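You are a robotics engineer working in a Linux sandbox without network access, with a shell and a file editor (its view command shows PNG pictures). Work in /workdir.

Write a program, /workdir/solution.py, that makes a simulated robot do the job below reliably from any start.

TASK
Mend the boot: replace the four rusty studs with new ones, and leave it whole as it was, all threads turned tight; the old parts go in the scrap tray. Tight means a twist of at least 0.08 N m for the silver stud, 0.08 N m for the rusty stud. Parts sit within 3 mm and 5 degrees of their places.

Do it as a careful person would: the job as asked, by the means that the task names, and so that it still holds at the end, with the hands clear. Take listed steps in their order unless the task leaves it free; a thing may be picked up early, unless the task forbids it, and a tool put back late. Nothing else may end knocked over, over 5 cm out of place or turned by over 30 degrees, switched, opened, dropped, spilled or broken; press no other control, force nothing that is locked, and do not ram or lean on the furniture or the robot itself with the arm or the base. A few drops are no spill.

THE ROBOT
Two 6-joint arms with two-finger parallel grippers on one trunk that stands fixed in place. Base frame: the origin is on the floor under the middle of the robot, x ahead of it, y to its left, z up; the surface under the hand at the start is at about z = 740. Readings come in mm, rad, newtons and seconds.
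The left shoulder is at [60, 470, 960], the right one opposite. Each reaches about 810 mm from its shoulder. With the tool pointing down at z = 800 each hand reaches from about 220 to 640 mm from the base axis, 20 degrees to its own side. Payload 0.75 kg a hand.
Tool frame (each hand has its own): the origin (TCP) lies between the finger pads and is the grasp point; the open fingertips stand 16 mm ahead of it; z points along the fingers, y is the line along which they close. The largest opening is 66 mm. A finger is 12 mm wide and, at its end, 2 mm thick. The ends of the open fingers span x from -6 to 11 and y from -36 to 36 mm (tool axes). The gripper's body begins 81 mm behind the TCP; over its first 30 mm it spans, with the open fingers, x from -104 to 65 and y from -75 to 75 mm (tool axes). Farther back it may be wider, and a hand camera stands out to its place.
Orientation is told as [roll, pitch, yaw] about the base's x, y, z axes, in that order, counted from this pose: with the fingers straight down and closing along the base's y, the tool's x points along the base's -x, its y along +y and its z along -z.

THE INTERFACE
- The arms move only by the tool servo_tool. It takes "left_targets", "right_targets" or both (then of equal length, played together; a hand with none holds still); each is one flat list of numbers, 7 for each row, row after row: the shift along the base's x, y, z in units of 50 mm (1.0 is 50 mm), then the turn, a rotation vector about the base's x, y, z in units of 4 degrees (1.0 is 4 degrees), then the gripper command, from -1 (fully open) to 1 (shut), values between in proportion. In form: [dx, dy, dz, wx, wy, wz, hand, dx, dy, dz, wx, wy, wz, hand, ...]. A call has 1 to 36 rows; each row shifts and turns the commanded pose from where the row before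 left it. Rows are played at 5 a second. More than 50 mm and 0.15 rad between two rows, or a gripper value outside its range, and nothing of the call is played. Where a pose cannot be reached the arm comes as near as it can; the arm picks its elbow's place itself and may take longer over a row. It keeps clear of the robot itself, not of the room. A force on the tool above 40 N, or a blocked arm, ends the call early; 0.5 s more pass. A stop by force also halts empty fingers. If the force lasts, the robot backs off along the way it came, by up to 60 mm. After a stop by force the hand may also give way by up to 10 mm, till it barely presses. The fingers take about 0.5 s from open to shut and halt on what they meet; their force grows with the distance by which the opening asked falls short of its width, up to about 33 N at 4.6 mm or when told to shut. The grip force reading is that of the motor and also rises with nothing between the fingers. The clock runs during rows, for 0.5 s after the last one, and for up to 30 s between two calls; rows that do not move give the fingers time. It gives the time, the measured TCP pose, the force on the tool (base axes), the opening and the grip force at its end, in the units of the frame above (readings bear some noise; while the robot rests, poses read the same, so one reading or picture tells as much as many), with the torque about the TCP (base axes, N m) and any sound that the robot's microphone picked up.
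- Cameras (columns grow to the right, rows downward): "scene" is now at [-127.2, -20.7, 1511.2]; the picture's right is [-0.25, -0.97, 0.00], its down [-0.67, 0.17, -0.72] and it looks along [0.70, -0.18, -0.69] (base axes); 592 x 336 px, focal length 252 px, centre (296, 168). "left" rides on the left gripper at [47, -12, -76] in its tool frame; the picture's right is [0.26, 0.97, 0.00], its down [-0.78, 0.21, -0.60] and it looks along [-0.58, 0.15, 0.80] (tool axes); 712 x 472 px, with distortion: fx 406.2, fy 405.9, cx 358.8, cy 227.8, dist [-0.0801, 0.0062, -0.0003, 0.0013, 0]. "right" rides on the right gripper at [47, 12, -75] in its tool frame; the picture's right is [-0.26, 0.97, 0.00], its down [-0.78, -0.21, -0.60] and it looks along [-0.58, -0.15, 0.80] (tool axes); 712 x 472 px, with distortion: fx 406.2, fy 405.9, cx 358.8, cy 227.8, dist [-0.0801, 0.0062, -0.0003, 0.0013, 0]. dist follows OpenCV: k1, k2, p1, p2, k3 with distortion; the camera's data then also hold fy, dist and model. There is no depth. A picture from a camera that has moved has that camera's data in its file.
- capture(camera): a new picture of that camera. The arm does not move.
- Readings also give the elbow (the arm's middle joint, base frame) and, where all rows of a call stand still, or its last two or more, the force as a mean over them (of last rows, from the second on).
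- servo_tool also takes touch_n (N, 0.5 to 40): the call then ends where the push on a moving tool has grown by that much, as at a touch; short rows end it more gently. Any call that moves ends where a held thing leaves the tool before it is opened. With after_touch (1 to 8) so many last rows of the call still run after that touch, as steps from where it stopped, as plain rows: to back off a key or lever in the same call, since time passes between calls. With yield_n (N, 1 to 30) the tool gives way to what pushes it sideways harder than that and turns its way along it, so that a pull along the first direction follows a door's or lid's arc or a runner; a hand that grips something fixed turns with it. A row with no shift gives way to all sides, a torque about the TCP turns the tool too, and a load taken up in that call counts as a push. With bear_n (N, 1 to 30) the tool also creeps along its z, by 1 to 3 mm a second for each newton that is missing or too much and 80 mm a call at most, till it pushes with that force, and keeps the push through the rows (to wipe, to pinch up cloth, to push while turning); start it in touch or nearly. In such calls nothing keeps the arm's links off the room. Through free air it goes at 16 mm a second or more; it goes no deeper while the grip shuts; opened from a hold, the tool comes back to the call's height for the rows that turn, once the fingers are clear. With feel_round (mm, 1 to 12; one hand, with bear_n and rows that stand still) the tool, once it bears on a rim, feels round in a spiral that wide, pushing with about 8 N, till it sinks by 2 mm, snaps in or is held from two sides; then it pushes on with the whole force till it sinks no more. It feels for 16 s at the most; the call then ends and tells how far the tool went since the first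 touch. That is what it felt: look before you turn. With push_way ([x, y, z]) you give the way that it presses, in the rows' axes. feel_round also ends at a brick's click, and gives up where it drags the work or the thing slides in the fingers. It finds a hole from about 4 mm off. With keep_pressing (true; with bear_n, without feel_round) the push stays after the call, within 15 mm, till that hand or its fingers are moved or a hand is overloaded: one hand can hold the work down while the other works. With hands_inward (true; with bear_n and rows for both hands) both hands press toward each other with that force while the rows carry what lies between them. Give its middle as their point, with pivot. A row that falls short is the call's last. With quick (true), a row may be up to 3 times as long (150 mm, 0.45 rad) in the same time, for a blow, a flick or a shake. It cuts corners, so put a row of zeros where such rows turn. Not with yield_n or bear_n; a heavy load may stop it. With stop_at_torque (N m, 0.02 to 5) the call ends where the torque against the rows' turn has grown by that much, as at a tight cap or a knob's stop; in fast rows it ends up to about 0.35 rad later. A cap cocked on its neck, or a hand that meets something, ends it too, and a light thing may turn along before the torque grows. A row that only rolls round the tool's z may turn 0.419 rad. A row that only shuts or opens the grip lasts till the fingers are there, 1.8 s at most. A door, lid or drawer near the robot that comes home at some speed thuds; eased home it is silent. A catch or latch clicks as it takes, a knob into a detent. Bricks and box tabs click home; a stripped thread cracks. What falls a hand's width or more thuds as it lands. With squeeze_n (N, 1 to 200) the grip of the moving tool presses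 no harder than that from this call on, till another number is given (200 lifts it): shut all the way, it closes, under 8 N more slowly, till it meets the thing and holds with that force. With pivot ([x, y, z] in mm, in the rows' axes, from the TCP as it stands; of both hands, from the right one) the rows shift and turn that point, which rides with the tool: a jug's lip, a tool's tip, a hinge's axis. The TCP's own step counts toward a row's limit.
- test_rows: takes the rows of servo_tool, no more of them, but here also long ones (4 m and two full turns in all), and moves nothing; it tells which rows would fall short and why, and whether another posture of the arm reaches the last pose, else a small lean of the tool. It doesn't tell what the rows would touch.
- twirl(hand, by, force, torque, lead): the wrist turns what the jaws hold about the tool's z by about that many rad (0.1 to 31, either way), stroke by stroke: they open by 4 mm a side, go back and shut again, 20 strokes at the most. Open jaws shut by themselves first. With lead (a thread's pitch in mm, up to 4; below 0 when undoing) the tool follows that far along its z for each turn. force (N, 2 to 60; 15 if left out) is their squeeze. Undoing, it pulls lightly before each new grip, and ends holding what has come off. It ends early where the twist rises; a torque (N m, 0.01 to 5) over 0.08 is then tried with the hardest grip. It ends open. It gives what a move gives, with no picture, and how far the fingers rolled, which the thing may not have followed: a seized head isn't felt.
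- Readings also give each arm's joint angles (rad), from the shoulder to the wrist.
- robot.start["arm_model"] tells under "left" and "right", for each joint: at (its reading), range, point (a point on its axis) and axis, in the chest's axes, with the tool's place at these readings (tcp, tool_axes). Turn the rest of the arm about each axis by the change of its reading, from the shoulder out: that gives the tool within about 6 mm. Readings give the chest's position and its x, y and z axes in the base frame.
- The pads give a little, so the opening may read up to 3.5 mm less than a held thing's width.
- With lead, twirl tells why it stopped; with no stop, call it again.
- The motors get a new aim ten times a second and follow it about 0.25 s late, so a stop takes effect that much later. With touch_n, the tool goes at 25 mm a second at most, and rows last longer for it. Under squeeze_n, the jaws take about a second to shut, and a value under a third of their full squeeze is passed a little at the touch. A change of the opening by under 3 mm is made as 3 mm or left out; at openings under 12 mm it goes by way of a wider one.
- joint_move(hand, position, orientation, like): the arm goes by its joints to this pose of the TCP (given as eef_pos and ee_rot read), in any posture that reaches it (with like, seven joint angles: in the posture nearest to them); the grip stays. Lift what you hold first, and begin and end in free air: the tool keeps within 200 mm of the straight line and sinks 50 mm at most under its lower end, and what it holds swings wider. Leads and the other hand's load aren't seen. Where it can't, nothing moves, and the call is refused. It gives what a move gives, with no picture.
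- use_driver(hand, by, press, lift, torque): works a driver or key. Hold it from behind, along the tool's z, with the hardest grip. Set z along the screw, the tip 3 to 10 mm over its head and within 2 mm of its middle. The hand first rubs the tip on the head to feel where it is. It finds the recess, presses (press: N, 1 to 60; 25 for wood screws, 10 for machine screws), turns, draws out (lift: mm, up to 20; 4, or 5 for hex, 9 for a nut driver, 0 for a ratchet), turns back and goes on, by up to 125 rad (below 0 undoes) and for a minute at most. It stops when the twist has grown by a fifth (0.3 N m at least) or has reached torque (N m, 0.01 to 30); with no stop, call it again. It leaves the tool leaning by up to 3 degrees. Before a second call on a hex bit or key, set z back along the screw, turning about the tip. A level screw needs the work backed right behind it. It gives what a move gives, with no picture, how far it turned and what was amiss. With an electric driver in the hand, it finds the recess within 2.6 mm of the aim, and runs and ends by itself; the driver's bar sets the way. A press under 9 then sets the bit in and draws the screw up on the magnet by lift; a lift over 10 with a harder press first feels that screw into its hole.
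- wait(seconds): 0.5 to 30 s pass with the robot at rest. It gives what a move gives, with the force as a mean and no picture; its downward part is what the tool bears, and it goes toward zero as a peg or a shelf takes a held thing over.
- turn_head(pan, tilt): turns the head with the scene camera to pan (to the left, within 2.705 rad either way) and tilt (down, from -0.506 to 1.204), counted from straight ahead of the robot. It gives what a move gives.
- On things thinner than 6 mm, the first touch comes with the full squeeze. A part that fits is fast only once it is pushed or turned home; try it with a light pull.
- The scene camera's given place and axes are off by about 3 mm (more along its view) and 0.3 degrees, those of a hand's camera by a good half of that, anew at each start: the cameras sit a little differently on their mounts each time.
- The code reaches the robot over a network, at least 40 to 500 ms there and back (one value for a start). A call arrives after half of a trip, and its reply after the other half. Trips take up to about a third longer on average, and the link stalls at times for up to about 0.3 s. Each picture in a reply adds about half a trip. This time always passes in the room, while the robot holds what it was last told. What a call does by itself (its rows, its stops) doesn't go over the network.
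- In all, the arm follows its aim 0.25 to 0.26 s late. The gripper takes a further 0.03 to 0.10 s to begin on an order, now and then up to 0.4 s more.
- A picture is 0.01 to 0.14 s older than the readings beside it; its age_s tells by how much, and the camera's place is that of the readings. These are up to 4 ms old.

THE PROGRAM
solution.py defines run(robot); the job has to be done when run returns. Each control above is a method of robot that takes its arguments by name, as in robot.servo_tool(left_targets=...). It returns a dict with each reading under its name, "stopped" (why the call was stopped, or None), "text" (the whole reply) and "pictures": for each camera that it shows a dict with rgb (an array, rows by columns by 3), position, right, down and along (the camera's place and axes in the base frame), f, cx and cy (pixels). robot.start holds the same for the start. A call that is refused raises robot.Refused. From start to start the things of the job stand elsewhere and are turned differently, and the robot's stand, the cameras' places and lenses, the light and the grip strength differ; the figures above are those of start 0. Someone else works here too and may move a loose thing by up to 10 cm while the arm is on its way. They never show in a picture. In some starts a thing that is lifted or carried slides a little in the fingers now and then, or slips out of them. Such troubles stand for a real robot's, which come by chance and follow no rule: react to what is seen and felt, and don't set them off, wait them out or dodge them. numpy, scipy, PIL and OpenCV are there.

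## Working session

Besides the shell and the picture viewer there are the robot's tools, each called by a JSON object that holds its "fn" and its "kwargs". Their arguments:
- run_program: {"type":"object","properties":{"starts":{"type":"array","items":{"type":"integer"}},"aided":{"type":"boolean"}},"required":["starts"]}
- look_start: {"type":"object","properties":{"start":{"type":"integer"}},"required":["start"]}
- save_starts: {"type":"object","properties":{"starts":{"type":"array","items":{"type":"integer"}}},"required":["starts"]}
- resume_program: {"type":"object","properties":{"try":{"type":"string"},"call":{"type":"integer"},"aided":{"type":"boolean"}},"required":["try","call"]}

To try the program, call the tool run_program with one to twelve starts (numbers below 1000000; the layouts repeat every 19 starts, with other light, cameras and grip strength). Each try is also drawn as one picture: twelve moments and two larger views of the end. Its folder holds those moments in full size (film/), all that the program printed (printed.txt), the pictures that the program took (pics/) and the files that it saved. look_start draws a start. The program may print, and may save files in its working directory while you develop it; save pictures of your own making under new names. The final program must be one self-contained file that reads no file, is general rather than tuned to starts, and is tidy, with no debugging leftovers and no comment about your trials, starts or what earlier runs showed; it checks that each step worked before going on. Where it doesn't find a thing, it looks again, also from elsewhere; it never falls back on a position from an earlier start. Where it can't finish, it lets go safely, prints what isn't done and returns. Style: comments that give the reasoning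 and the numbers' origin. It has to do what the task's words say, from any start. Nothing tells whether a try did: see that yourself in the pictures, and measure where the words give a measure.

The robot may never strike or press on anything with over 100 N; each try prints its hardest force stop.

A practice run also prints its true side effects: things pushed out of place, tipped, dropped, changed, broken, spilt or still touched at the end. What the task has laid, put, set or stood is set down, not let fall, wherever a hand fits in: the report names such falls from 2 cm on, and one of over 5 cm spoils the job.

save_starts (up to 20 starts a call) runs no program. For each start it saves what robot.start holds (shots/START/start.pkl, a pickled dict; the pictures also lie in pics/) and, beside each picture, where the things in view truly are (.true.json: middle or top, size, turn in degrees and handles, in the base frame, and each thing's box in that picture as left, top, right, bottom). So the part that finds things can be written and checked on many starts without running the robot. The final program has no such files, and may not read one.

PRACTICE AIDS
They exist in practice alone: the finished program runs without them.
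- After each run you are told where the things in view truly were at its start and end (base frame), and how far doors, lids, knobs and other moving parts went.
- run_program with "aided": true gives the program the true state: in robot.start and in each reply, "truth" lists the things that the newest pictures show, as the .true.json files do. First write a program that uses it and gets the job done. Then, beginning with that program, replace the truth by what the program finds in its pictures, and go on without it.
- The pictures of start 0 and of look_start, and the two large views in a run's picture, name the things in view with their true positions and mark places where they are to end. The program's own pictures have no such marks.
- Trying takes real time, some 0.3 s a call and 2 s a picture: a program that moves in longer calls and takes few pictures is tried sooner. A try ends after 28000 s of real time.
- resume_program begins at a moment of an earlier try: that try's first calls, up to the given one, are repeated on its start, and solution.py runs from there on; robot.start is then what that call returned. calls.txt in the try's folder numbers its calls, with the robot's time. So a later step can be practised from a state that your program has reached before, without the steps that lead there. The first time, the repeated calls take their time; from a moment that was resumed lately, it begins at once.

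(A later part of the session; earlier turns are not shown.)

```bash
cd /workdir && cat p/40_calib.py p/50_boot.py p/55_thread.py
```

```text
# ---------------------------------------------------------------------------- calibration
class Survey:
    """Fits an arm's joint offsets, and the places of some marks of known height, to their pixels."""
    # How far each offset (rad) and the height (mm) may be off; the task names 2 to 6 degrees in all.
    # The waist's offset only turns this arm's whole map, so it is left alone.
    DOUBT = np.array([0.0, 0.006, 0.006, 0.07, 0.07, 0.07, 5.0])

    def __init__(self, arm, marks):
        self.arm, self.marks, self.sightings = arm, np.array(marks), []

    def add(self, view, indices, pixels):
        if len(indices):
            self.sightings.append((view, list(indices), np.array(pixels)))

    def match(self, view, pixels):
        """Pair fresh pixels with the marks by the common shift that brings most of them together."""
        if len(pixels) < 2:
            return
        apart = view.on_level(pixels, self.marks[0, 2])[:, None] - self.marks
        shift = max(apart.reshape(-1, 3), key=lambda s: (norm(apart - s, axis=2) < 15).sum() - norm(s) / 40)
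        found, indices = np.nonzero(norm(apart - shift, axis=2) < 15)
        if len(found) >= 2:
            self.add(view, indices, np.array(pixels)[found])

    def solve(self):
        """Gives the typical miss in pixels."""
        def misses(x):
            self.arm.offsets, self.arm.rise = x[:6] * self.DOUBT[:6], x[6] * self.DOUBT[6]
            self.marks[:, :2] = before + x[7:].reshape(-1, 2)
            seen = [(view.pixels(self.marks[indices]) - pixels).ravel() for view, indices, pixels in self.sightings]
            return np.concatenate([0.5 * x[:7], 0.001 * x[7:]] + seen)
        before = self.marks[:, :2].copy()
        guess = np.r_[np.r_[self.arm.offsets, self.arm.rise] / (self.DOUBT + 1e-12), np.zeros(before.size)]
        best = least_squares(misses, guess, loss="soft_l1", max_nfev=30, ftol=1e-4, x_scale=1).x
        return np.median(abs(misses(best)[len(best):]))


ANYTHING = [box((550, -200), 0, 330, 800, SEAT + 25)]      # nothing on the table stands higher
# The beam that carries both arms, and their turrets.
TRUNK = [box((0, 0), 0, 185, 650, TABLE + 85)] + [box((60, y), 0, 90, 90, 1000) for y in (-470, 470)]

# (distance, tilt, roll, side lean): pictures from all round, so that every wrist joint's offset shows.
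ROUND_TRIP = ((220, -0.4, 0.5, 0), (200, -0.1, 1.5, 0.3), (230, 0.3, 2.6, 0), (220, 0.2, 0, 0.3),
              (200, -0.2, -0.6, -0.3), (200, 0.1, -1.6, -0.3), (240, 0.4, -2.6, 0))


def calibrate(view, find_marks, height, boxes):
    """Calibrate an arm on the marks that this first view shows; gives the marks and all views."""
    arm, views, spots = view.arm, [view], find_marks(view)
    survey = Survey(arm, view.on_level(spots, height))
    survey.match(view, spots)
    for station in ROUND_TRIP:
        view = look_at(arm, survey.marks.mean(0), boxes, *station)
        if view is not None:
            views.append(view)
            survey.match(view, find_marks(view))
            survey.solve()
    arm.mount = np.median([fit_mount(view) for view in views], axis=0)
    miss = survey.solve()
    note("calibrate", arm.side, miss, np.degrees(arm.offsets), arm.rise, survey.marks[:, :2], [len(s[1]) for s in survey.sightings])
    return survey.marks, views


def rust_spots(view, height):
    """Pixels at the middle of each stud-sized patch of rust at this height."""
    spots, eye = [], view.camera[:3, 3]
    for blob in blobs(cv2.morphologyEx(view.rust, cv2.MORPH_CLOSE, np.ones((3, 3))), 40):
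        point = view.on_level(blob.mean(0), height)[0]
        scale = (point - eye) @ view.camera[:3, 2] / view.lens[0, 0]
        short, long = 4 * scale * np.sqrt(np.linalg.eigvalsh(np.cov(blob.T)))
        if short > 11 and long < 28 and view.shows(point, 11) > 0.9:
            spots.append(blob.mean(0))
    return spots


# ---------------------------------------------------------------------------- the boot
def seated_rust(view):
    """Rust spots that also have a seated stud's outline."""
    found = []
    for pixel in rust_spots(view, SEAT + 2):
        point = view.on_level(pixel, SEAT + 2)[0]
        nearer = unit(view.camera[:3, 3] - point)
        if max(spot(view, SEATED["rusty"], point + nearer * step)[1] for step in (-15, 0, 15)) > 0.7:
            found.append(pixel)
    return found


class Boot:
    """Finds the boot and calibrates the right arm on its four rusty studs."""

    def __init__(self, arm):
        self.arm = arm
        view, pixels = self.search()
        marks, views = calibrate(view, lambda v: pixels if v is view else rust_spots(v, SEAT + 2), SEAT + 2, ANYTHING)
        survey = Survey(arm, marks - 2 * UP)
        for view in views:                     # outlines are sharper marks than patches of colour
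            found = {i: spot(view, SEATED["rusty"], mark) for i, mark in enumerate(survey.marks) if view.shows(mark) > 0.9}
            good = [i for i in found if found[i][1] > 0.75]
            survey.add(view, good, [view.pixels(found[i][0]) for i in good])
        miss = survey.solve()
        note("boot", miss, np.degrees(arm.offsets), arm.rise, survey.marks[:, :2], [len(s[1]) for s in survey.sightings])
        self.seats = [Seat(arm, mark) for mark in survey.marks]

    def search(self):
        arm = self.arm
        view = arm.look()
        places = [arm.shoulder + direction(np.pi / 2, way) * far for far in (480, 330, 620) for way in (0.5, 1.0, 0.0)]
        for attempt in range(14):
            pixels = seated_rust(view)
            if len(pixels) == 4 and attempt:
                return view, pixels
            near = len(pixels) and attempt % 3 < 2
            target = view.on_level(pixels, SEAT).mean(0) if near else np.r_[places[attempt % len(places)][:2], SEAT]
            view = look_at(arm, target, ANYTHING, 290, -0.3, 0.4 * (attempt % 3 - 1)) or view
        raise Trouble("the boot's four rusty studs were not found")

    @property
    def homes(self):
        return np.array([seat.home for seat in self.seats])

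    def boxes(self):
        """Stand, boot and studs. The nearest pair is the heel's; the sound studs mirror the other two."""
        homes = self.homes
        a, b = min(itertools.combinations(homes, 2), key=lambda pair: norm(pair[0] - pair[1]))
        heel, along = (a + b) / 2, unit(homes.mean(0) - (a + b) / 2)
        middle, yaw = heel + 90 * along, bearing(along)
        sound = [2 * (heel + along * ((home - heel) @ along)) - home for home in homes if norm(home - heel) > 50]
        return ([box(middle, yaw, 125, 77, TABLE + 7), box(middle, yaw, 130, 53, SOLE)]
                + [box(home, yaw, 10, 10, SEAT + 12) for home in sound]
                + [box(seat.home, yaw, 10, 10, SEAT + (-4 if seat.kind == "empty" else 12)) for seat in self.seats])

    def locate(self):
        """Find the boot again from above: it creeps under the strokes, and it may have been moved."""
        middle = self.homes.mean(0)
        for attempt in range(10):
            target = middle + 90 * (attempt > 1) * direction(np.pi / 2, 2.4 * attempt)
            view = look_at(self.arm, target, self.boxes() + TRUNK, 280, -0.3, (0, 0.6, -0.6)[attempt % 3])
            if view is None:
                continue
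            homes = self.match(view, 225 if attempt else 135)
            scores = [spot(view, SEATED[seat.kind], home + seat.height * UP)[1] for seat, home in zip(self.seats, homes)]
            note("locate", np.array(scores, float), (homes - self.homes)[:, :2].round())
            if sorted(scores)[1] > 0.5:
                for seat, home in zip(self.seats, homes):
                    seat.centre[:2] = home[:2]
                return scores
        raise Trouble("the boot was not found again")

    def match(self, view, reach):
        """The places of the four seats, shifted and turned together, that fit the picture best."""
        homes, step = self.homes, 1.5
        middle, line = homes.mean(0), np.arange(-reach, reach, step)
        grid = middle + np.dstack([*np.meshgrid(line, line, indexing="ij"), np.zeros((len(line),) * 2)])
        maps = {seat.kind: np.zeros(grid.shape[:2]) for seat in self.seats}
        for i, j in itertools.product(range(0, len(line), 10), repeat=2):
            cell = grid[i:i + 10, j:j + 10].reshape(-1, 3)
            if view.shows(cell.mean(0)):
                patch = Patch(view, cell.mean(0), 7)
                for kind, scores in maps.items():
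                    scores[i:i + 10, j:j + 10] = patch.score(SEATED[kind], cell, UP, soft=True).reshape(10, 10)
        maps = {kind: scores + cv2.dilate(scores, None) for kind, scores in maps.items()}

        def best_shift(yaw):
            spokes = (homes - middle) @ about_z(yaw).T
            total = sum(np.roll(maps[seat.kind], -np.rint(spoke[:2] / step).astype(int), (0, 1))
                        for seat, spoke in zip(self.seats, spokes))
            return total.max(), grid.reshape(-1, 3)[total.argmax()] + spokes
        return max(map(best_shift, np.arange(-1.2, 1.2, 0.01)), key=lambda fit: fit[0])[1]


# ---------------------------------------------------------------------------- turning a stud
TURN = 2 * np.pi
PITCH, THREAD_TURNS = 0.82, 6.0        # measured: a stud rises by 4.9 mm before it comes off
CLEAR_GAP = 30.0                       # 4.5 mm a side round the boss
TIGHT = 0.14                           # N m: the task's 0.08 and twice the reading's noise


def grip_point(tilt, depth):
    """Where the barrel's middle lies in a tool that leans by tilt against the stud's axis.

    The fingers' lowest corner reaches `depth` below that middle, and the more they lean, the
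    nearer it is to the axis, so that most of the barrel's flat stays covered."""
    c, s = np.cos(tilt), np.sin(tilt)
    beside = 4.85 * max(1 - tilt / 0.75, 0)
    return np.array([8.2 - c * beside - s * depth, 0, FINGERTIP + s * beside - c * depth])


class Seat:
    """One threaded seat. Its stud is turned stroke by stroke, with a look before each new grip.

    twirl only rolls round the tool's z, but far seats are out of an upright hand's reach. So
    the hand leans as much as it must, and swings round the stud's axis as far as it then can."""

    def __init__(self, arm, home):
        self.arm, self.centre, self.kind, self.tight = arm, home.copy(), "rusty", False
        self.undone = 0.0                      # turns away from home, as counted

    @property
    def home(self):
        return np.r_[self.centre[:2], SEAT]

    @property
    def height(self):
        return self.centre[2] - SEAT

    def plan(self):
        """Choose the lean that gives the longest stroke; gives a held stud's axis in the tool."""
        self.outward = bearing(self.centre - self.arm.shoulder)
        swings, spans = np.arange(-2.8, 2.81, 0.05), {}
        for bend in (0.6, 0.5, 0.4, 0.3):
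            for self.tilt in [0.0155, *np.arange(0.13, 0.74, 0.06)]:  # 0.0155 has the wrist on the stud's axis
                fine = [swing for swing in swings if self.arm.room(self.pose(swing), bend) > 0]
                if len(fine) > 16:
                    spans[self.tilt] = (fine[0], fine[-1])
            if spans:
                break
        else:
            raise Trouble("a stud of the boot is out of reach")
        self.tilt = max(spans, key=lambda tilt: np.ptp(spans[tilt]) - 0.9 * tilt)
        self.span = spans[self.tilt]
        return self.pose(0)[2, :3]

    def pose(self, swing):
        depth = np.clip(2.0 + 0.6 * self.height, 2.0, 3.5)
        return frame(attitude(self.outward + swing, self.tilt), self.centre, grip_point(self.tilt, depth))

    def sight(self, trust=0.35, reach=5.0):
        """Update the stud's place from a picture. Its size there tells the height only roughly."""
        view = self.arm.look()
        seen, score = spot(view, (SEATED if self.height < 0.5 else LOOSE)[self.kind], self.centre, reach)
        note("  sight", seen - self.centre, score, "h", self.height, "n", self.undone, nearest_truth(self.centre))
        if score < 0.4:
            if self.kind != "empty" and spot(view, SEATED["empty"], self.home, reach)[1] > 0.7:
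                kind, self.kind, self.centre = self.kind, "empty", self.home
                raise Dropped(kind, self.home)
            raise Mishap("a seat of the boot is not where it was")
        self.centre = view.on_level(view.pixels(seen), self.centre[2] + trust * (seen[2] - self.centre[2]))[0]
        return view

    def approach(self, swing, boxes):
        arm = self.arm
        note("approach", self.kind, self.centre, norm((self.centre - arm.shoulder)[:2]), np.degrees(self.tilt), np.degrees(self.span))
        arm.opening, self.swing = CLEAR_GAP, swing
        travel(arm, shifted(self.pose(swing), 30 * UP), boxes)
        self.sight(0.0, 12.0)
        arm.move(shifted(self.pose(swing), 14 * UP), 8, rest=0, learn=0)
        arm.move(shifted(self.pose(swing), UP), 6)

    def take(self, swing):
        """Let go, swing back and grip the barrel anew."""
        arm = self.arm
        if arm.opening == 0:
            arm.opening = CLEAR_GAP
            swings = self.swing + self.arc(swing - self.swing)
            arm.follow([arm.joints] + [arm.joints_for(self.pose(a)) for a in swings], quick=True)
        self.swing = swing
        for attempt in range(4):
            self.sight()
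            miss = arm.settle(self.pose(swing), 1.5, 3)
            gap = arm.grip(0)
            note("  take", miss, gap, carry(inverse(arm.pose), self.centre) - carry(inverse(self.pose(swing)), self.centre))
            # The opening reads 16 to 17 on the barrel, 19 on the boss under it, and less on its upper edge.
            if 15.5 - attempt < gap < 18.3:
                return
            arm.grip(CLEAR_GAP)
            self.centre[2] += 1.2 * np.sign(gap - 17)
        raise Mishap("the fingers do not get hold of a stud's barrel")

    def arc(self, angle, pace=0.4):
        return angle * eased(abs(angle) / min(pace, 0.4 if self.tilt < 0.05 else 0.3, 0.1 / np.sin(self.tilt)))

    def turn(self, angle, pace=0.4, **options):
        """Turn the gripped stud, above 0 undoing it; says whether stop_at_torque ended the turn."""
        arm, start = self.arm, self.arm.pose
        axis = unit(carry(start, -HAND * UP) - self.centre)           # through the wrist, so the arm may rest
        axis = axis if angle_between(axis, UP) < 0.025 else UP
        held, lead = carry(inverse(start), self.centre), PITCH / TURN * UP
        path = [frame(turn(axis * a) @ start[:3, :3], self.centre + lead * a, held) for a in self.arc(angle, pace)]
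        stopped = arm.follow([arm.joints_for(pose) for pose in path], rest=0, learn=0, quick=not options, **options)
        if stopped:
            angle = turn_vector(arm.pose @ inverse(start))[2]
        self.swing, self.undone = self.swing + angle, self.undone + angle / TURN
        self.centre[2] = max(self.centre[2] + lead[2] * angle, SEAT - 1)
        note("  turn", angle, carry(arm.pose, held) - self.centre, arm.reading("wrist_force"), arm.reading("wrist_torque")[2], arm.gap)
        return stopped

    def comes_off(self):
        """Pull with 4 N, well short of the 12 N or more that lift the boot's stand."""
        before = self.arm.command
        if not self.arm.feel(3.5, 4.0):
            return True
        self.arm.send([before])
        return False

    def unscrew(self, boxes):
        """Ends with the rusty stud in the hand, above the boot."""
        arm = self.arm
        self.plan()
        low, high = self.span
        self.approach(low, boxes)
        for _ in range(int(9 * TURN / (high - low))):
            self.take(low)
            self.turn(high - low)
            stud = Stud(self.kind, self.centre, UP).carried(inverse(arm.pose))
            if (self.undone > THREAD_TURNS - 0.15 or self.height > 5.5) and self.comes_off():
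                arm.held, self.kind, self.centre = stud, "empty", self.home
                arm.move(shifted(arm.pose, 25 * UP), 6)
                return
        raise Mishap("a rusty stud does not come off")

    def start(self, boxes):
        """Set the held stud's stem into the socket and turn it until the thread has caught.

        The stem goes in from about 1 mm off. Where it doesn't, the touch has at least told the
        boss's height, which fixes the socket's place on its line of sight; then it is tried all round."""
        arm = self.arm
        self.swing = min(self.span[1] - 0.1, 0.9)
        first = self.swing

        def over(point):
            axes = self.pose(first)[:3, :3]
            return frame(turn_between(axes @ arm.held.axis, UP) @ axes, point, arm.held.centre)
        touch, rings = SEAT + 5.4, [(0, 2), (1.6, 6), (3.0, 10)]      # the stud's middle with its stem on the boss
        tries = [radius * direction(np.pi / 2, self.outward + TURN * k / count) for radius, count in rings for k in range(count)]
        travel(arm, over(self.home + 32 * UP), boxes)
        for count, aside in enumerate(tries):
            if count % 4 == 0:
                if count:
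                    arm.move(over(self.home + 32 * UP), 8, rest=2)
                view = self.sight(0.0, 12.0)
                pixel = view.pixels(self.home - 4 * UP)
                if not check_grip(view) or angle_between(arm.held.axis, self.pose(0)[2, :3]) > 2 * ASKEW:
                    raise Mishap("the new stud has shifted in the fingers")
            socket = view.on_level(pixel, touch - 9.4)[0]
            # Sinking by the shoulder alone draws the hand in by a sixth of the way.
            goal = over(socket + aside + 12.5 * UP + 0.5 * direction(np.pi / 2, self.outward))
            arm.move(shifted(goal, 2.5 * UP), 8)
            arm.move(goal, 2)
            miss = arm.settle(goal, 0.7)
            arm.feel(-9, 4.0)
            self.centre, self.swing, self.undone = carry(arm.pose, arm.held.centre), first, THREAD_TURNS
            note("peck", count, miss, self.centre - socket, self.height, peek(arm))
            touch += (self.centre[2] - touch) / (count + 1)
            try:
                self.turn(-0.8)
                if not self.comes_off():
                    arm.held, self.kind = None, "new"
                    return
            finally:
                if self.kind == "empty":
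                    self.centre = np.r_[socket[:2], SEAT]
        raise Mishap("the new stud's thread does not catch")

    def screw_home(self, boxes):
        """Long strokes while the thread runs free; a slipping grip would drag the boot, so the
        last ones are slow and stop at the torque. Two such stops in a row count as tight."""
        arm = self.arm
        if arm.opening:
            self.plan()
            self.approach(self.span[1], boxes)
        (low, high), stops = self.span, 0
        for _ in range(int(8 * TURN / (high - low)) + 8):
            free = (self.undone - 0.2) * TURN
            if free > 0.3:
                self.take(high)
                self.turn(-min(high - low, free))
                continue
            swing = min(high, 0.5 if stops else 1.2)
            self.take(swing)
            stops = stops + 1 if self.turn(max(low, -swing) - swing, 0.08, stop_at_torque=TIGHT) else 0
            if stops:
                arm.ease_off()
                arm.grip(CLEAR_GAP)
                arm.move(shifted(arm.pose, 30 * UP), 8)
                if stops > 1:
                    self.tight = True
                    return
                self.approach(min(high, 0.5), boxes)
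        raise Mishap("a new stud does not get tight")
```

```bash
cd /workdir && cat p/10_geometry.py p/45_table.py; cat mk.sh src/dev.py src/guard.py o.sh w.sh ed.py
```

```text
"""Replace the four rusty studs of an upturned football boot with the four new ones.

Lengths are in mm, angles in rad; a pose is a 4 x 4 matrix.
"""
import contextlib
import itertools

import cv2
import numpy as np
from scipy.optimize import least_squares
from scipy.spatial.transform import Rotation

# ---------------------------------------------------------------------------- the things
TABLE = 740.0                  # from the task
SOLE = TABLE + 121.0           # heights on the boot's stand, measured in pictures
SEAT = SOLE + 10.0             # the middle of a seated stud's barrel

# Outlines as (radius, height over the barrel's middle), measured in close pictures.
STEM = [(2.5, -9.4), (2.5, -4.0)]
BOSS = [(10.5, -10.0), (10.5, -4.0)]
BARREL = [(9.15, -4.0), (9.15, 4.0), (6.9, 5.5)]
NEW_TIP = [(4.8, 11.6)]
WORN_TIP = [(6.3, 7.8)]
SOCKET = [(10.0, -4.0), (4.4, -4.0), (2.55, -4.0)]     # the boss's top, its brass insert and the hole


class Trouble(Exception):
    """The job cannot go on."""


class Mishap(Exception):
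    """A step did not work; after a fresh look it may."""


class Dropped(Mishap):
    def __init__(self, kind, place):
        super().__init__(f"a {kind} stud has slipped away")
        self.kind, self.place = kind, place


# ---------------------------------------------------------------------------- geometry
UP = np.array([0.0, 0.0, 1.0])
DOWNWARD = np.diag([-1.0, 1.0, -1.0])      # the tool's axes at roll = pitch = yaw = 0
norm, inverse = np.linalg.norm, np.linalg.inv


def unit(v):
    return np.asarray(v, float) / (norm(v, axis=-1, keepdims=True) + 1e-12)


def wrap(angle, period=2 * np.pi):
    return (angle + period / 2) % period - period / 2


def bearing(v):
    return np.arctan2(v[1], v[0])


def direction(tilt, azimuth):
    """Unit vector(s) that lean by tilt from the vertical toward azimuth."""
    tilt, azimuth = np.broadcast_arrays(tilt, azimuth)
    return np.stack([np.sin(tilt) * np.cos(azimuth), np.sin(tilt) * np.sin(azimuth), np.cos(tilt)], -1)


def turn(vector):
    return cv2.Rodrigues(np.asarray(vector, float))[0]


def turn_vector(matrix):
    return Rotation.from_matrix(matrix[:3, :3]).as_rotvec()


def angle_between(a, b):
    return np.arccos(np.clip(a @ b, -1, 1))


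def turn_between(a, b):
    return turn(unit(np.cross(a, b)) * angle_between(a, b))


def about_y(angle):
    c, s = np.cos(angle), np.sin(angle)
    return np.array([[c, 0, s], [0, 1, 0], [-s, 0, c]])


def about_z(angle):
    c, s = np.cos(angle), np.sin(angle)
    return np.array([[c, -s, 0], [s, c, 0], [0, 0, 1]])


def frame(axes, point, inner=(0, 0, 0)):
    """The pose with these axes whose own point `inner` lies at `point`."""
    pose = np.eye(4)
    pose[:3, :3], pose[:3, 3] = axes, point - axes @ inner
    return pose


def carry(pose, points):
    return np.asarray(points, float) @ pose[:3, :3].T + pose[:3, 3]


def shifted(pose, step):
    return frame(pose[:3, :3], pose[:3, 3] + step)


def blend(a, b, share):
    spin = turn_vector(b @ inverse(a))
    return frame(turn(spin * share) @ a[:3, :3], a[:3, 3] + (b - a)[:3, 3] * share)


def attitude(azimuth, tilt, roll=0.0):
    """Tool axes with the fingers leaning toward azimuth; roll 0 has the camera underneath."""
    return about_z(azimuth) @ about_y(-tilt) @ DOWNWARD @ about_z(roll)


def climb(score, guess, spread, rounds=7, count=150):
    """Maximise a score that is too rough for gradients by the cross-entropy method."""
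    dice = np.random.default_rng(0)
    guess, cover = np.array(guess, float), np.diag(np.square(spread))
    for _ in range(rounds):
        root = np.linalg.cholesky(cover + 1e-12 * np.eye(len(guess)))
        trials = guess + dice.standard_normal((count, len(guess))) @ root.T
        steps = trials[np.argsort(-score(trials))[:count // 8]] - guess
        cover = 0.25 * cover + 0.75 * steps.T @ steps / len(steps)
        guess = guess + steps.mean(0)
    return guess, score(guess[None])[0]


# ---------------------------------------------------------------------------- block and tray
PLATE = TABLE + 18.0           # top of the block's green plate


def plate_holes(view):
    """Pixels at the middle of each small dark spot that has green all round it."""
    green = view.smooth[..., 1]
    usual, spots = cv2.medianBlur(view.rgb[..., 1], 41), []
    for blob in blobs(green < 0.55 * usual, 4):
        if np.ptp(blob, axis=0).max() < 30:
            mask = np.zeros(green.shape, np.uint8)
            mask[blob[:, 1], blob[:, 0]] = 1
            inner, outer = (cv2.dilate(mask, None, iterations=n) > 0 for n in (2, 4))
            if view.green[outer & ~inner].mean() > 0.97:
                darkness = np.clip(0.9 - green[inner] / np.median(green[outer & ~inner]), 1e-6, 0.6)
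                spots.append(darkness @ np.argwhere(inner)[:, ::-1] / darkness.sum())
    return spots


class Square:
    """A square thing of one colour on the table, followed in whatever pictures show it."""

    def __init__(self, mask, half, bottom, top):
        self.mask, self.half, self.levels = mask, half, np.linspace(top, bottom, 3)
        self.place, self.seen_by = None, None      # x, y and yaw, in the map of that arm

    @property
    def pose(self):
        return frame(about_z(self.place[2]), np.r_[self.place[:2], self.levels[0]])

    def cover(self, places, rays):
        """For each place and ray: 1 where the ray meets the thing, 0 where it passes."""
        x, y, yaw = np.float32(places).T[..., None, None]
        dx, dy, c, s = rays[..., 0] - x, rays[..., 1] - y, np.cos(yaw), np.sin(yaw)
        return np.clip((self.half - np.maximum(abs(dx * c + dy * s), abs(dy * c - dx * s)).min(1)) / 4 + 0.5, 0, 1)

    def silhouette(self, view, middle):
        """The colour near the middle, with the gaps filled that labels and studs leave in it."""
        mask = cv2.morphologyEx(self.mask(view), cv2.MORPH_OPEN, np.ones((5, 5)))
        parts = [b for b in blobs(mask, 200) if norm(view.on_level(b.mean(0), middle[2]) - middle) < 2.2 * self.half]
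        return cv2.fillConvexPoly(0 * mask, cv2.convexHull(np.vstack(parts)), 1) if parts else 0 * mask

    def update(self, views):
        """Gives the share of the thing that the best view showed, or 0 if it was not recognised."""
        patches = [view.on_level(cv2.convexHull(blob), self.levels[0]) for view in views for blob in blobs(self.mask(view), 200)]
        shapes = [cv2.minAreaRect(np.float32(points[:, :2])) for points in patches]
        shapes = [shape for shape in shapes if min(shape[1]) > 0.5 * self.half and 1.1 < max(shape[1]) / self.half < 3.2]
        if not shapes:
            return 0.0
        middle, _, degrees = max(shapes, key=lambda shape: np.prod(shape[1]))
        spots = np.r_[middle, self.levels[0]] + np.random.default_rng(0).uniform(-2.2, 2.2, (3000, 3)) * [self.half, self.half, 0]
        rays, signs = [], []
        for view in views:
            pixels = view.pixels(spots)
            pixels = pixels[sample(view.free, pixels[None], cv2.INTER_NEAREST)[0] > 0]
            if len(pixels):
                rays.append([view.on_level(pixels, level) for level in self.levels])
                signs.append(2.0 * sample(self.silhouette(view, spots.mean(0)), pixels[None], cv2.INTER_NEAREST)[0] - 1)
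        rays, signs = np.float32(np.hstack(rays)), np.float32(np.hstack(signs))
        guesses = [np.r_[middle, np.radians(degrees)]] + [self.place] * (self.place is not None)

        def score(places):
            # Where only one side shows, the slight pull toward the last place settles the rest.
            return self.cover(places, rays) @ signs / (1 + (signs > 0).sum()) - 3e-4 * norm((places - guesses[-1])[:, :2], axis=1)
        place, best = max((climb(score, guess, [10, 10, 0.15], 9, 64) for guess in guesses), key=lambda fit: fit[1])
        share = max(view.shows(np.r_[place[:2], self.levels[0]], self.half) for view in views)
        note("  square", self.half, place, best, share)
        if best < 0.8 or share < 0.5:
            return 0.0
        place[2] = guesses[-1][2] + wrap(place[2] - guesses[-1][2], np.pi / 2)
        self.place, self.seen_by = place, views[0].arm
        return share

    def agrees(self, view):
        """Whether the colour near the hand shows where it is expected, and only there."""
        pixels = np.argwhere(view.free[::8, ::8])[:, ::-1] * 8
        rays = np.array([view.on_level(pixels, level) for level in self.levels])
        near = norm(rays[0] - view.tool[:3, 3], axis=1) < 200
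        expected, seen = self.cover([self.place], rays)[0][near] > 0.5, self.mask(view)[tuple(pixels[near].T[::-1])] > 0
        note("  agrees", (expected ^ seen).sum(), (expected | seen).sum())
        return (expected ^ seen).sum() < 0.3 * (expected | seen).sum() + 60

    def find(self, arm, places, boxes):
        """Look where it was last, then at the places; gives a view that shows most of it."""
        for attempt in range(2 * len(places) + 2):
            known = self.place is not None and (attempt < 2 or attempt % 2)
            target = np.r_[(self.place if known else places[attempt // 2 % len(places)])[:2], self.levels[0]]
            view = look_at(arm, target, boxes, 340 if arm.held else 270, 0.1 if arm.held else -0.3, (0, 0.7, -0.7)[attempt % 3])
            if view is not None and self.update([view]) > (0.5 if arm.held else 0.8):
                return view
        raise Trouble(f"the {type(self).__name__.lower()} was not found")


class Tray(Square):
    FLOOR, RIM = TABLE + 4.0, TABLE + 30.0

    def __init__(self):
        super().__init__(lambda view: view.red, 65.0, TABLE, self.RIM)
        self.contents = []             # rusty studs, in the tray's own axes

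    def holds(self, stud):
        return abs(carry(inverse(self.pose), stud.centre)[:2]).max() < 60 and stud.centre[2] < self.RIM

    def boxes(self):
        if self.place is None:
            return []
        walls = [box(self.pose[:3, 3] + 63 * direction(np.pi / 2, way), way, 2.5, 65, self.RIM)
                 for way in self.place[2] + np.arange(4) * np.pi / 2]
        return walls + [box(self.place, self.place[2], 63, 63, self.FLOOR)]


class Block(Square):
    """The block is followed by its green plate. The wood stands out by 15 mm, and by 25 at the label."""
    WOOD = TABLE + 8.0

    def __init__(self):
        super().__init__(lambda view: view.green, 50.0, self.WOOD, PLATE)
        self.label = np.zeros(3)       # votes for the way in which the label lies

    def update(self, views):
        share = super().update(views)
        for view, way in itertools.product(views if share else [], np.arange(4) * np.pi / 2):
            strip = carry(self.pose, lattice((61, 61), (-45, 45), (-10, -10), 3) @ about_z(way).T)
            red, green, blue = (sample(channel * view.free, view.pixels(strip)[None]) for channel in cv2.split(view.smooth))
            white = (blue > 0.8 * np.maximum(red, green)) & (green > 0.7 * np.median(view.rgb[view.free > 0]))
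            self.label += white.mean() * direction(np.pi / 2, self.place[2] + way)
        return share

    def boxes(self):
        if self.place is None:
            return []
        yaw = bearing(self.label) + wrap(self.place[2] - bearing(self.label), np.pi / 2)
        return [box(self.place, yaw, 50, 50, PLATE), box(self.pose[:3, 3] + 5 * direction(np.pi / 2, yaw), yaw, 70, 65, self.WOOD)]


#!/bin/bash
cat p/*.py "$@" src/dev.py src/guard.py > solution.py && python -c "import solution"

# ======== dev only
import pickle, time
np.set_printoptions(precision=2, suppress=True, linewidth=200)
LOG = []; STATE = {'n': 0, 't': 0}
def note(*a): print(f"[{STATE['n']} {STATE['t']:.0f}s]", *[round(float(x), 2) if isinstance(x, (float, np.floating)) else (x.round(2).tolist() if isinstance(x, np.ndarray) else x) for x in a])
def save(): pickle.dump(LOG, open('log.pkl', 'wb'))
class Spy:
    def __init__(s, r): s.r = r; s.start = r.start; s.Refused = r.Refused
    def __getattr__(s, k):
        def f(**kw):
            STATE['n'] += 1; r = getattr(s.r, k)(**kw); STATE['t'] = r.get('time_s', STATE['t'])
            if r.get('truth') and k == 'capture': STATE['truth'] = r['truth']
            LOG.append(dict(n=STATE['n'], call=k, kw={a: (len(b) // 7 if a.endswith('targets') else b) for a, b in kw.items()}, r={a: b for a, b in r.items() if a not in ('pictures', 'arm_model') and (a != 'truth' or k == 'capture')}))
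            if r.get('stopped'): note('STOP', k, r['stopped'])
            extra = [l for l in r['text'].split('\n') if 'sound' in l.lower() or 'heard' in l.lower()]
            if extra: note('SOUND', extra)
            return r
        return f
_look = Arm.look
def _l(s):
    v = _look(s); v.n = STATE['n']; LOG[-1]['cal'] = (s.offsets.copy(), s.rise, s.mount.copy(), s.gap, s.given_mount); v.truth = STATE.get('truth'); return v
Arm.look = _l
def note_lag(A, last, heading, free, path): LOG[-1].update(side=A.side, cmd=A.command.copy(), q=A.joints, want=last, heading=heading, free=free, trim=A.trim.copy(), steps=len(path), run=abs(path[-1] - path[max(len(path) - 4, 0)]))
def show(A, t=''):
    T = A.pose; note(t, carry(T, [3, 0, 16]), 'tilt', np.degrees(T[:2, 2]), 'F', A.reading('wrist_force'), A.reading('wrist_torque'), 'gap', A.gap, float(A.reading('grip_force')))
def tr(kind='stud'):
    return [(t['name'][0], t['centre'], t['yaw'], t['tilt']) for t in STATE.get('truth') or [] if t['name'].endswith(kind)]
_run0 = run
def run(robot): _run0(Spy(robot))
def nearest_truth(p):
    T = tr()
    if not T: return None
    t = min(T, key=lambda t: norm(np.array(t[1]) - p)); return (t[0], [int(v) for v in t[1]], int(t[2]), t[3])
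def peek(arm):
    if not STATE.get('truth'): return ''
    arm.look(); return nearest_truth(carry(arm.pose, GRIP))

_run=run
def run(robot):
    import signal,threading,os,sys,traceback,time
    limit=int(globals().get('LIMIT',600))
    def boom(*a): raise KeyboardInterrupt('watchdog')
    t=threading.Timer(limit+30,lambda:(sys.stdout.flush(),os._exit(3)));t.daemon=True;t.start()
    try: signal.signal(signal.SIGALRM,boom);signal.alarm(limit)
    except Exception as e: print('no alarm',e)
    t0=time.time();out=sys.stdout;sys.stdout=open('out.txt','w',buffering=1)
    try: _run(robot)
    except BaseException: traceback.print_exc(file=sys.stdout);print(traceback.format_exc()[-40:],file=out)
    finally:
        try: signal.alarm(0)
        except Exception: pass
        t.cancel();save();sys.stdout=out;print('real s',round(time.time()-t0),'cpu',round(time.process_time()))
#!/bin/bash
# compact view of a run's notes
sed -e 's/, /,/g; s/\]\s*\[/][/g; s/  */ /g' runs/$1/out.txt | cut -c1-${2:-130}
#!/bin/bash
# w.sh RUN from to [width] [exclude-regex]
./o.sh $1 ${4:-140} | awk -v a=$2 -v b=$3 '{n=substr($1,2)+0; if(n>0&&n>=a&&n<=b)print}' | grep -v -E "s\] (${5:-square|agrees})" | sed -E 's/^\[([0-9]+) [0-9]+s\]/\1/'
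def sub(f,a,b):
    import glob;f=glob.glob(f'p/{f}*')[0] if f[0].isdigit() else f
    s=open(f).read();assert a in s,(f,a);open(f,'w').write(s.replace(a,b))
def between(f,a,b,new):
    import glob;f=glob.glob(f'p/{f}*')[0] if f[0].isdigit() else f
    s=open(f).read();i=s.index(a);j=s.index(b,i) if b else len(s);open(f,'w').write(s[:i]+new+s[j:])
```

```bash
cd /workdir && cat p/20_vision.py p/60_find.py; cat src/e12.py src/e10.py; ls runs | tail -30
```

```text
# ---------------------------------------------------------------------------- seeing
FINGERTIP = 16.0               # ahead of the TCP, from the task
FULL_GAP = 66.0


def finger_corners(back, side, gap):
    """A finger's cross-section `back` mm behind its end: inner corners first, camera side second.

    The taper was measured from the fingers' outline in the hand cameras."""
    low, high, thick = -1.5 - 0.21 * back, 8.2 + 0.21 * back, 2 + 0.39 * min(back, 52)
    return np.array([[x, side * (gap / 2 + y), FINGERTIP - back] for y in (0, thick) for x in (low, high)])


class View:
    """A hand camera's picture; its place follows the arm's calibration as that gets better."""

    def __init__(self, arm, picture, joints, gap):
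        self.arm, self.joints, self.gap, self.rgb = arm, joints, gap, picture["rgb"]
        self.lens = np.array([[picture["f"], 0, picture["cx"]], [0, picture["fy"], picture["cy"]], [0, 0, 1]])
        self.distortion = np.asarray(picture["dist"], float)
        self.free = np.zeros(self.rgb.shape[:2], np.uint8)      # 1 where no finger is in the way
        self.free[2:-2, 2:-2] = 1
        for side in (-1, 1):
            knuckle = finger_corners(70, side, gap) + [[0, 0, 0], [10, 0, 0]] * 2
            for part in ([finger_corners(0, side, gap), finger_corners(52, side, gap)],
                         [finger_corners(50, side, gap), knuckle]):
                hull = cv2.convexHull(np.int32(self.pixels(np.vstack(part), arm.mount)))
                cv2.fillConvexPoly(self.free, hull, 0)
                cv2.polylines(self.free, [hull], True, 0, 8)
        # Colours are told by ratios, which hold in light and shade; sheen pales them toward 1.
        self.smooth = cv2.GaussianBlur(self.rgb.astype(np.float32), (0, 0), 1)
        r, g, b = cv2.split(self.smooth)
        self.rust = self.free * ((r > 1.2 * g) & (g > 1.25 * b) & (g > 0.42 * r) & (r > b + 14))
        self.green = self.free * ((g > 1.13 * r + 3) & (g > 1.08 * b))
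        self.red = self.free * ((r > 1.45 * g + 6) & (g - b < 0.33 * (r - b)))

    @property
    def tool(self):
        return self.arm.true_pose(self.joints)

    @property
    def camera(self):
        return self.tool @ self.arm.mount

    def pixels(self, points, camera=None):
        camera = self.camera if camera is None else camera
        seen = (points - camera[:3, 3]) @ camera[:3, :3]
        x, y = (seen[..., i] / np.maximum(seen[..., 2], 1) for i in (0, 1))
        k1, k2, p1, p2 = self.distortion[:4]
        rr = np.minimum(x * x + y * y, 4)
        scale = 1 + k1 * rr + k2 * rr * rr + 2 * (p1 * y + p2 * x)
        return np.stack([x * scale + p2 * rr, y * scale + p1 * rr], -1) @ self.lens[:2, :2] + self.lens[:2, 2]

    def on_level(self, pixels, height):
        """Where the rays through these pixels meet a level plane."""
        flat = cv2.undistortPoints(np.asarray(pixels, float).reshape(-1, 1, 2), self.lens, self.distortion)
        camera = self.camera
        rays = np.c_[flat[:, 0], np.ones(len(flat))] @ camera[:3, :3].T
        return camera[:3, 3] + rays * (height - camera[2, 3]) / np.minimum(rays[:, 2:], -0.01)

    def shows(self, point, radius=10.0):
        """The share of a ball round the point that lies in the picture and beside the fingers."""
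        spots = point + radius * np.vstack([np.eye(3), -np.eye(3), np.zeros(3)]) @ self.camera[:3, :3].T
        return sample(self.free, self.pixels(spots)[None], cv2.INTER_NEAREST).mean()


def sample(image, pixels, method=cv2.INTER_LINEAR):
    return cv2.remap(image, pixels.astype(np.float32), None, method)


def fit_mount(view):
    """The camera's true place on the hand, from where the dark fingers show in its picture."""
    share = np.linspace(0.1, 0.9, 16)[:, None]
    points, outward = [], []
    for side in (-1, 1):
        end, root = finger_corners(0, side, view.gap), finger_corners(33, side, view.gap)
        for a, b in ((root[3], end[3]), (end[1], end[0]), (end[0], root[0])):
            along = unit(np.diff(view.pixels(np.array([a, b]), view.arm.mount), axis=0)[0])
            points.append(a + share * (b - a))
            outward += [side * np.array([-along[1], along[0]])] * len(share)
    points, outward, step = np.vstack(points), np.array(outward), np.zeros(3)
    for blur in (5.0, 2.0, 1.0):
        grey = cv2.GaussianBlur(view.rgb.astype(np.float32).mean(2), (0, 0), blur)

        def contrast(steps):
            edge = view.pixels(points - steps[:, None], view.arm.mount)
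            rise = sample(grey, edge + blur * outward) - sample(grey, edge - blur * outward)
            return np.sqrt(np.maximum(rise, 0)).mean(1)
        step = climb(contrast, step, [0.4 * blur] * 3, rounds=10)[0]
    return shifted(view.arm.mount, step)


class Shape:
    """The visible edges of a turned part, tabulated by the angle between its axis and the eye."""
    STEP, SAMPLES = np.radians(3), 96

    def __init__(self, outline, faint):
        radii, heights = np.array(outline).T
        self.rims = np.vstack([r * direction(np.pi / 2, np.arange(12) * np.pi / 6) + h * UP for r, h in outline])
        self.points, self.tangents, self.length = [], [], []
        for angle in np.arange(61) * self.STEP:
            eye = direction(angle, 0)
            points, tangents = self.edges(outline, faint, eye)
            ray = points[:, None] + np.arange(0.5, 24, 0.75)[:, None] * eye
            solid = np.interp(ray[..., 2], heights + np.arange(len(radii)) * 1e-6, radii, 0, 0)
            hidden = (norm(ray[..., :2], axis=-1) < solid - 0.03).any(1)
            run = np.cumsum(norm(np.cross(tangents, eye), axis=1) * ~hidden)
            chosen = np.searchsorted(run, (np.arange(self.SAMPLES) + 0.5) / self.SAMPLES * run[-1])
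            self.points.append(points[chosen])
            self.tangents.append(unit(tangents[chosen]))
            self.length.append(run[-1])
        self.points, self.tangents, self.length = map(np.float32, (self.points, self.tangents, self.length))

    @staticmethod
    def edges(outline, faint, eye):
        """Points on the rims and flanks, with tangents as long as the piece each stands for."""
        points, tangents = [], []
        for index, (radius, height) in enumerate(outline):
            angles = np.linspace(0, 2 * np.pi, int(12 * radius), endpoint=False)
            points.append(radius * direction(np.pi / 2, angles) + height * UP)
            weight = radius * angles[1] * (0.5 if index in faint else 1)
            tangents.append(weight * direction(np.pi / 2, angles + np.pi / 2))
        share = (np.arange(12)[:, None] + 0.5) / 12
        for (r0, h0), (r1, h1) in zip(outline, outline[1:]):
            cosine = (r1 - r0) * eye[2] / ((h1 - h0) * eye[0] + 1e-9)
            if abs(cosine) < 1 and h1 > h0:
                for side in (-1, 1):
                    out = direction(np.pi / 2, side * np.arccos(cosine))
                    a, b = out * r0 + h0 * UP, out * r1 + h1 * UP
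                    points.append(a + share * (b - a))
                    tangents.append(np.tile((b - a) / 12, (12, 1)))
        return np.vstack(points), np.vstack(tangents)


# Hollow corners give weaker edges than rims do, so they count half.
LOOSE = {"new": Shape(STEM + BARREL + NEW_TIP, (1, 4)), "rusty": Shape(STEM + BARREL + WORN_TIP, (1, 4, 5))}
SEATED = {"new": Shape(BOSS + BARREL + NEW_TIP, (1, 4)), "rusty": Shape(BOSS + BARREL + WORN_TIP, (1, 4, 5)),
          "empty": Shape(SOCKET, (0,))}


class Patch:
    """The part of a picture round one point, as a field of edge directions.

    Bright steel mirrors its surroundings and has no colour of its own, so studs are matched by
    the direction of edges alone, whichever side is the darker."""
    SCALE = 4                  # pixels per mm

    def __init__(self, view, point, reach=9.0, in_hand=False):
        """Covers a stud up to `reach` off the point. In the hand, the tool's axes are used."""
        self.view, camera = view, view.arm.mount if in_hand else view.camera
        self.middle = int(13 + reach) * self.SCALE
        self.eye, self.distance = camera[:3, 3], norm(point - camera[:3, 3])
        ahead = unit(point - self.eye)
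        right = unit(np.cross(camera[:3, 1], ahead))
        self.axes = np.c_[right, np.cross(ahead, right), ahead]
        steps = np.arange(-self.middle, self.middle + 1) / self.SCALE
        pixels = view.pixels(point + np.dstack(np.meshgrid(steps, steps)) @ self.axes.T[:2], camera)
        self.rgb = sample(view.rgb, pixels, cv2.INTER_CUBIC)
        self.free = sample(view.free, pixels, cv2.INTER_NEAREST) | in_hand
        grain = float(self.distance / view.lens[0, 0] * self.SCALE)     # one camera pixel, in ours
        light = cv2.GaussianBlur(np.log(self.rgb.astype(np.float32) + 25), (0, 0), max(0.7 * grain, 0.9))
        gx, gy = (cv2.Scharr(light, -1, *order, scale=grain / 32) for order in ((1, 0), (0, 1)))
        power = (gx * gx + gy * gy).mean(2) + 0.012 ** 2                # the cameras' noise
        level = np.sqrt(power * cv2.GaussianBlur(power, (0, 0), 2 * max(grain, 1.3)))
        self.sharp = np.dstack([(gx * gx - gy * gy).mean(2), (2 * gx * gy).mean(2)]) * (self.free / level)[..., None]
        self.sharp -= cv2.blur(self.sharp, (20 * self.SCALE,) * 2)      # so that parallel lines cancel out
        self.soft = cv2.GaussianBlur(self.sharp, (0, 0), 0.55 * self.SCALE)

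    def outline(self, shape, centres, axes):
        centres, axes = np.float32((centres - self.eye) @ self.axes), np.float32(axes @ self.axes)
        eye = -centres / norm(centres, axis=1, keepdims=True)
        row = np.rint(np.arccos(np.clip((eye * axes).sum(1), -1, 1)) / shape.STEP).astype(int)
        across = np.float32(unit(np.cross(axes, eye) + 1e-7))
        own = np.stack([np.cross(across, axes), across, axes], 1)
        points, tangents = shape.points[row] @ own + centres[:, None], shape.tangents[row] @ own
        flat = points[..., :2] / points[..., 2:]
        pixels = flat * float(self.distance * self.SCALE) + self.middle
        return pixels, tangents[..., :2] - flat * tangents[..., 2:], shape.length[row]

    def score(self, shape, centres, axes, soft=False):
        """How well each pose of the shape agrees: about 0 by chance, 0.5 to 1.3 when right."""
        pixels, tangents, length = self.outline(shape, *np.broadcast_arrays(centres, axes))
        field = sample(self.soft if soft else self.sharp, pixels)
        tx, ty = tangents[..., 0], tangents[..., 1]
        agreement = (field[..., 0] * (ty * ty - tx * tx) - field[..., 1] * 2 * tx * ty) / (tx * tx + ty * ty + 1e-6)
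        return agreement.mean(1) * np.sqrt(length / 110)


def spot(view, shape, guess, reach=5.0, axis=UP):
    """Find a shape of known axis near the guess in one picture; gives its middle and the score."""
    patch = Patch(view, guess, reach + 3)
    steps = np.arange(-reach, reach + 0.1, 0.5)
    trials = guess + np.dstack(np.meshgrid(steps, steps)).reshape(-1, 2) @ patch.axes.T[:2]
    best = trials[np.argmax(patch.score(shape, trials, axis, soft=True))]
    step, score = climb(lambda x: patch.score(shape, best + x @ patch.axes.T, axis), np.zeros(3), [0.3, 0.3, 2.0])
    return best + patch.axes @ step, score


def blobs(mask, least=12):
    """The connected parts of a mask, each as an array of its pixels."""
    count, labels, stats, _ = cv2.connectedComponentsWithStats(mask.astype(np.uint8))
    return [np.argwhere(labels[y:y + h, x:x + w] == index)[:, ::-1] + [x, y]
            for index, (x, y, w, h, area) in enumerate(stats) if index and area >= least]


# ---------------------------------------------------------------------------- finding loose studs
# A stud rests on its stem's end, on stem and barrel, on the barrel, on barrel and tip, or on the tip.
RESTS = np.radians([0, 39, 90, 121, 180])
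RESTING_AXES = np.vstack([direction(tilt, np.linspace(0, 2 * np.pi, 1 + int(23 * np.sin(tilt)), endpoint=False))
                          for tilt in RESTS])


class Stud:
    """The middle of a stud's barrel and its axis from stem to tip, on the table or in a tool."""

    def __init__(self, kind, centre, axis, score=0.0):
        self.kind, self.centre, self.axis, self.score = kind, np.array(centre, float), unit(axis), score

    def carried(self, pose):
        return Stud(self.kind, carry(pose, self.centre), pose[:3, :3] @ self.axis, self.score)

    def surface(self):
        return carry(frame(turn_between(UP, unit(self.axis + [1e-6, 0, 0])), self.centre), LOOSE[self.kind].rims)

    def box(self):
        return box(self.centre, bearing(self.axis), 10, 9, self.centre[2] + 11)


def fit_stud(patches, stud, slack, play, soft=False):
    """Improve a stud's pose by about `slack` mm (along x, y, z) and `play` rad (about y, toward y)."""
    across = unit(np.cross(stud.axis, [1e-6, 1, 0]))
    sideways, spread = np.array([across, np.cross(across, stud.axis)]), np.r_[np.ones(3) * slack, np.ones(2) * play]

    def score(x):
        centres, axes = stud.centre + x[:, :3], unit(stud.axis + x[:, 3:] @ sideways)
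        agreement = np.mean([patch.score(LOOSE[stud.kind], centres, axes, soft) for patch in patches], axis=0)
        return agreement - 0.001 * np.square(x / spread).sum(1)
    x, best = climb(score, np.zeros(5), spread)
    return Stud(stud.kind, stud.centre + x[:3], stud.axis + x[3:] @ sideways, best)


def likely_points(view, kind, points):
    """Which of the points may be a stud's middle: rusty, or grey with edges running all ways."""
    def around(image):
        return sample(cv2.blur(np.float32(image), (size, size)), view.pixels(points))
    size = int(14 * view.lens[0, 0] / norm(points.mean((0, 1)) - view.camera[:3, 3]))
    if kind == "rusty":
        return around(view.rust) > 0.5
    light = np.log(view.smooth + 25)
    tint = light - np.median(light[view.free > 0], axis=0)
    cornered = np.sqrt(np.maximum(cv2.cornerMinEigenVal(light.mean(2), size // 2), 0))
    return (around(np.ptp(tint, axis=2) < 0.25) > 0.45) & (around(cornered) > 0.02) & (around(view.free) > 0.9)


def in_sight(view, point, boxes):
    return clearance(point + np.arange(12, 200, 3)[:, None] * unit(view.camera[:3, 3] - point), boxes) > 6


def distinct(studs):
    studs = sorted(studs, key=lambda stud: -stud.score)
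    return [stud for rank, stud in enumerate(studs) if all(norm(stud.centre - better.centre) > 15 for better in studs[:rank])]


def best_rests(patches, kind, centres):
    """For every resting axis the best of these middles, best first."""
    axes = RESTING_AXES.repeat(len(centres), 0)
    scores = np.mean([patch.score(LOOSE[kind], np.tile(centres, (len(RESTING_AXES), 1)), axes, True) for patch in patches], axis=0)
    studs = [Stud(kind, centres[row.argmax()], axis, row.max()) for axis, row in zip(RESTING_AXES, scores.reshape(-1, len(centres)))]
    return sorted(studs, key=lambda stud: -stud.score)


def patches_of(views, point, boxes):
    return [Patch(view, point) for view in views if view.shows(point) > 0.7 and in_sight(view, point, boxes)]


def rough_match(view, views, kind, centres, boxes):
    """Match resting poses in one view, then let the other views tell the height."""
    guesses = best_rests([Patch(view, centres.mean(0))], kind, centres)[:16]
    if guesses[0].score < 0.14:
        return []
    pixels = view.pixels(np.array([guess.centre for guess in guesses]))
    centres = np.array([view.on_level(pixels, height) for height in centres[0, 2] + np.arange(-10, 18, 1.5)])
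    afloat = abs(distances(centres, boxes) - 8.5)
    patches = patches_of(views, centres[afloat[:, 0].argmin(), 0], boxes)
    if len(patches) < 2:
        return []
    centres, axes = centres.reshape(-1, 3), np.tile([guess.axis for guess in guesses], (len(centres), 1))
    scores = np.mean([patch.score(LOOSE[kind], centres, axes, True) for patch in patches], axis=0) * (afloat.ravel() < 6)
    return [Stud(kind, centres[scores.argmax()], axes[scores.argmax()], scores.max())]


def fine_match(views, rough, boxes):
    """Try all resting poses again in all views. The stud has to rest on something and to be of its colour."""
    patches = patches_of(views, rough.centre, boxes)
    if len(patches) < 2:
        return []
    rivals = []
    for guess in best_rests(patches, rough.kind, rough.centre + lattice(*[(-3.6, 3.6)] * 3, 1.3)):
        if len(rivals) < 4 and all(guess.axis @ rival.axis < 0.85 for rival in rivals):
            rivals.append(guess)
    fits = [fit_stud(patches, fit_stud(patches, rival, 0.7, 0.08, True), 0.3, 0.05) for rival in rivals]
    for stud in fits:
        gaps = distances(stud.surface(), boxes)
        stud.score -= 0.06 * max(min(abs(gaps.min()), abs(gaps[12:].min())) - 2, 0)      # the stem's end may be in a hole
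        inside = 0.4 * stud.centre + 0.6 * stud.surface()
        rust = np.mean([sample(patch.view.rust, patch.view.pixels(inside)[None]) for patch in patches])
        stud.score -= max(abs(rust - (stud.kind == "rusty")) - 0.35, 0)
    return fits


def find_studs(views, kind, place, radius, boxes):
    """The studs of one kind within the radius that at least two of the views agree on, best first."""
    cells, steps = lattice((-radius, radius), (-radius, radius), (0, 0), 16)[::2], lattice((-7.5, 7.5), (-7.5, 7.5), (0, 0), 1.6)[::2]
    points = place + 14 * UP + cells[norm(cells, axis=1) < radius + 8, None] + steps
    rough = [stud for view in views[:-1] for cell, likely in zip(points, likely_points(view, kind, points)) if likely.any()
             for stud in rough_match(view, views, kind, cell[likely], boxes)]
    fine = [stud for guess in distinct(rough)[:10] if guess.score > 0.1 for stud in fine_match(views, guess, boxes)]
    return [stud for stud in distinct(fine) if stud.score > 0.42]


LIMIT=1200
def run(robot):
    J=Job(robot);A=J.left;rng=np.random.default_rng(int(abs(A.joints.sum())*1e5))
    J.park(J.right)
    J.boxes=lambda:TRUNK+J.tray.boxes()+J.block.boxes()+[box((550,-330),0,250,250,885)]
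    J.nearer_arm=lambda p:A;J.seats=lambda k:[type("S",(),{"plan":lambda s:-UP})()]
    bx=J.boxes()+[box((550,200),0,330,400,Tray.RIM)]
    view=J.block.find(A,[(x,y) for x in (550,400) for y in (180,380,0)],bx)
    views=calibrate(view,plate_holes,PLATE,bx)[1];J.block.label[:]=0;J.block.update(views)
    if J.tray.update(views)<.8: J.find_tray(A)
    gone=[]
    def truth(p):
        A.look();T=[t for t in tr() if t[1][0]<420 and all(norm(np.array(t[1][:2])-g[:2])>25 or t[1][2]>740 for g in gone)]
        return min(T,key=lambda t:norm(np.array(t[1])-p)) if T else None
    for _ in range(100):
        k=len(gone)
        try:
            J.fetch('new');place=np.array([320,60.+70*k,TABLE]);way=np.pi if k%2==0 else 2.4
            plan=plan_put(A,[(0,place)],J.boxes(),lambda a:np.interp(angle_between(a,UP),*GRIPS_LAID)+.25*abs(wrap(bearing(a)-way)))
            travel(A,shifted(plan[1],30*UP),J.boxes());c=A.held.carried(A.pose).centre;off=c-truth(c)[1]
            A.move(shifted(plan[1],6*UP),6);A.feel(-14,3.5);A.held=None;A.grip(30);R=A.pose[:3,:3]
            A.move(shifted(A.pose,25*UP));t=truth(c);miss=1
            for i in range(250):
                if t is None or t[1][2]<742: note('EVENT',t);gone.append(np.array(t[1] if t else [0,0,0]));break
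                c=np.array(t[1])+off;P=frame(R,c,GRIP)
                if not 270<c[0]<420 or not 25<t[3]<50: note('AWAY',t);break
                if miss or norm((P-A.pose)[:2,3])>5: A.move(shifted(A.pose,20*UP),rest=0);A.move(shifted(P,20*UP),rest=0)
                A.move(P,4)
                if A.grip(0,squeeze_n=200)<12:
                    A.grip(30);miss+=1;t=truth(c)
                    if miss>4: break
                    continue
                miss=0;drop,soft=rng.integers(2,size=2);back=np.clip((place-c)*[1,1,0],-4,4)
                Q=frame(R@about_y(rng.normal()*.06),c+back,GRIP)
                A.move(shifted(Q,3*UP),6,rest=0)
                if not drop: A.move(shifted(Q,-3*UP),6,learn=0)
                F=A.push
                if soft: A.grip(0,squeeze_n=2);A.grip(21)
                A.grip(27);t0=t;t=truth(c)
                note('CYCLE',k,drop,soft,F,t0[3],t and t[3],t and (np.array(t[1])+off-c-back).round())
            A.move(shifted(A.pose,40*UP));A.grip(30,squeeze_n=200)
            if t and t[1][2]>742: J.clues['new'].insert(0,np.r_[(t[1]+off)[:2],TABLE])
        except Mishap as m: note('MISHAP',m);A.held=None;J.free(A)
LIMIT=2000
017_start15
017_start16
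017_start17
017_start3
017_start4
017_start5
017_start6
017_start7
017_start8
018_start12
019_start12
020_start0
020_start12
020_start15
020_start16
020_start17
020_start31
020_start34
020_start4
020_start6
020_start8
021_start16
022_start12
022_start13
022_start15
022_start16
022_start31
022_start35
022_start50
022_start54
```

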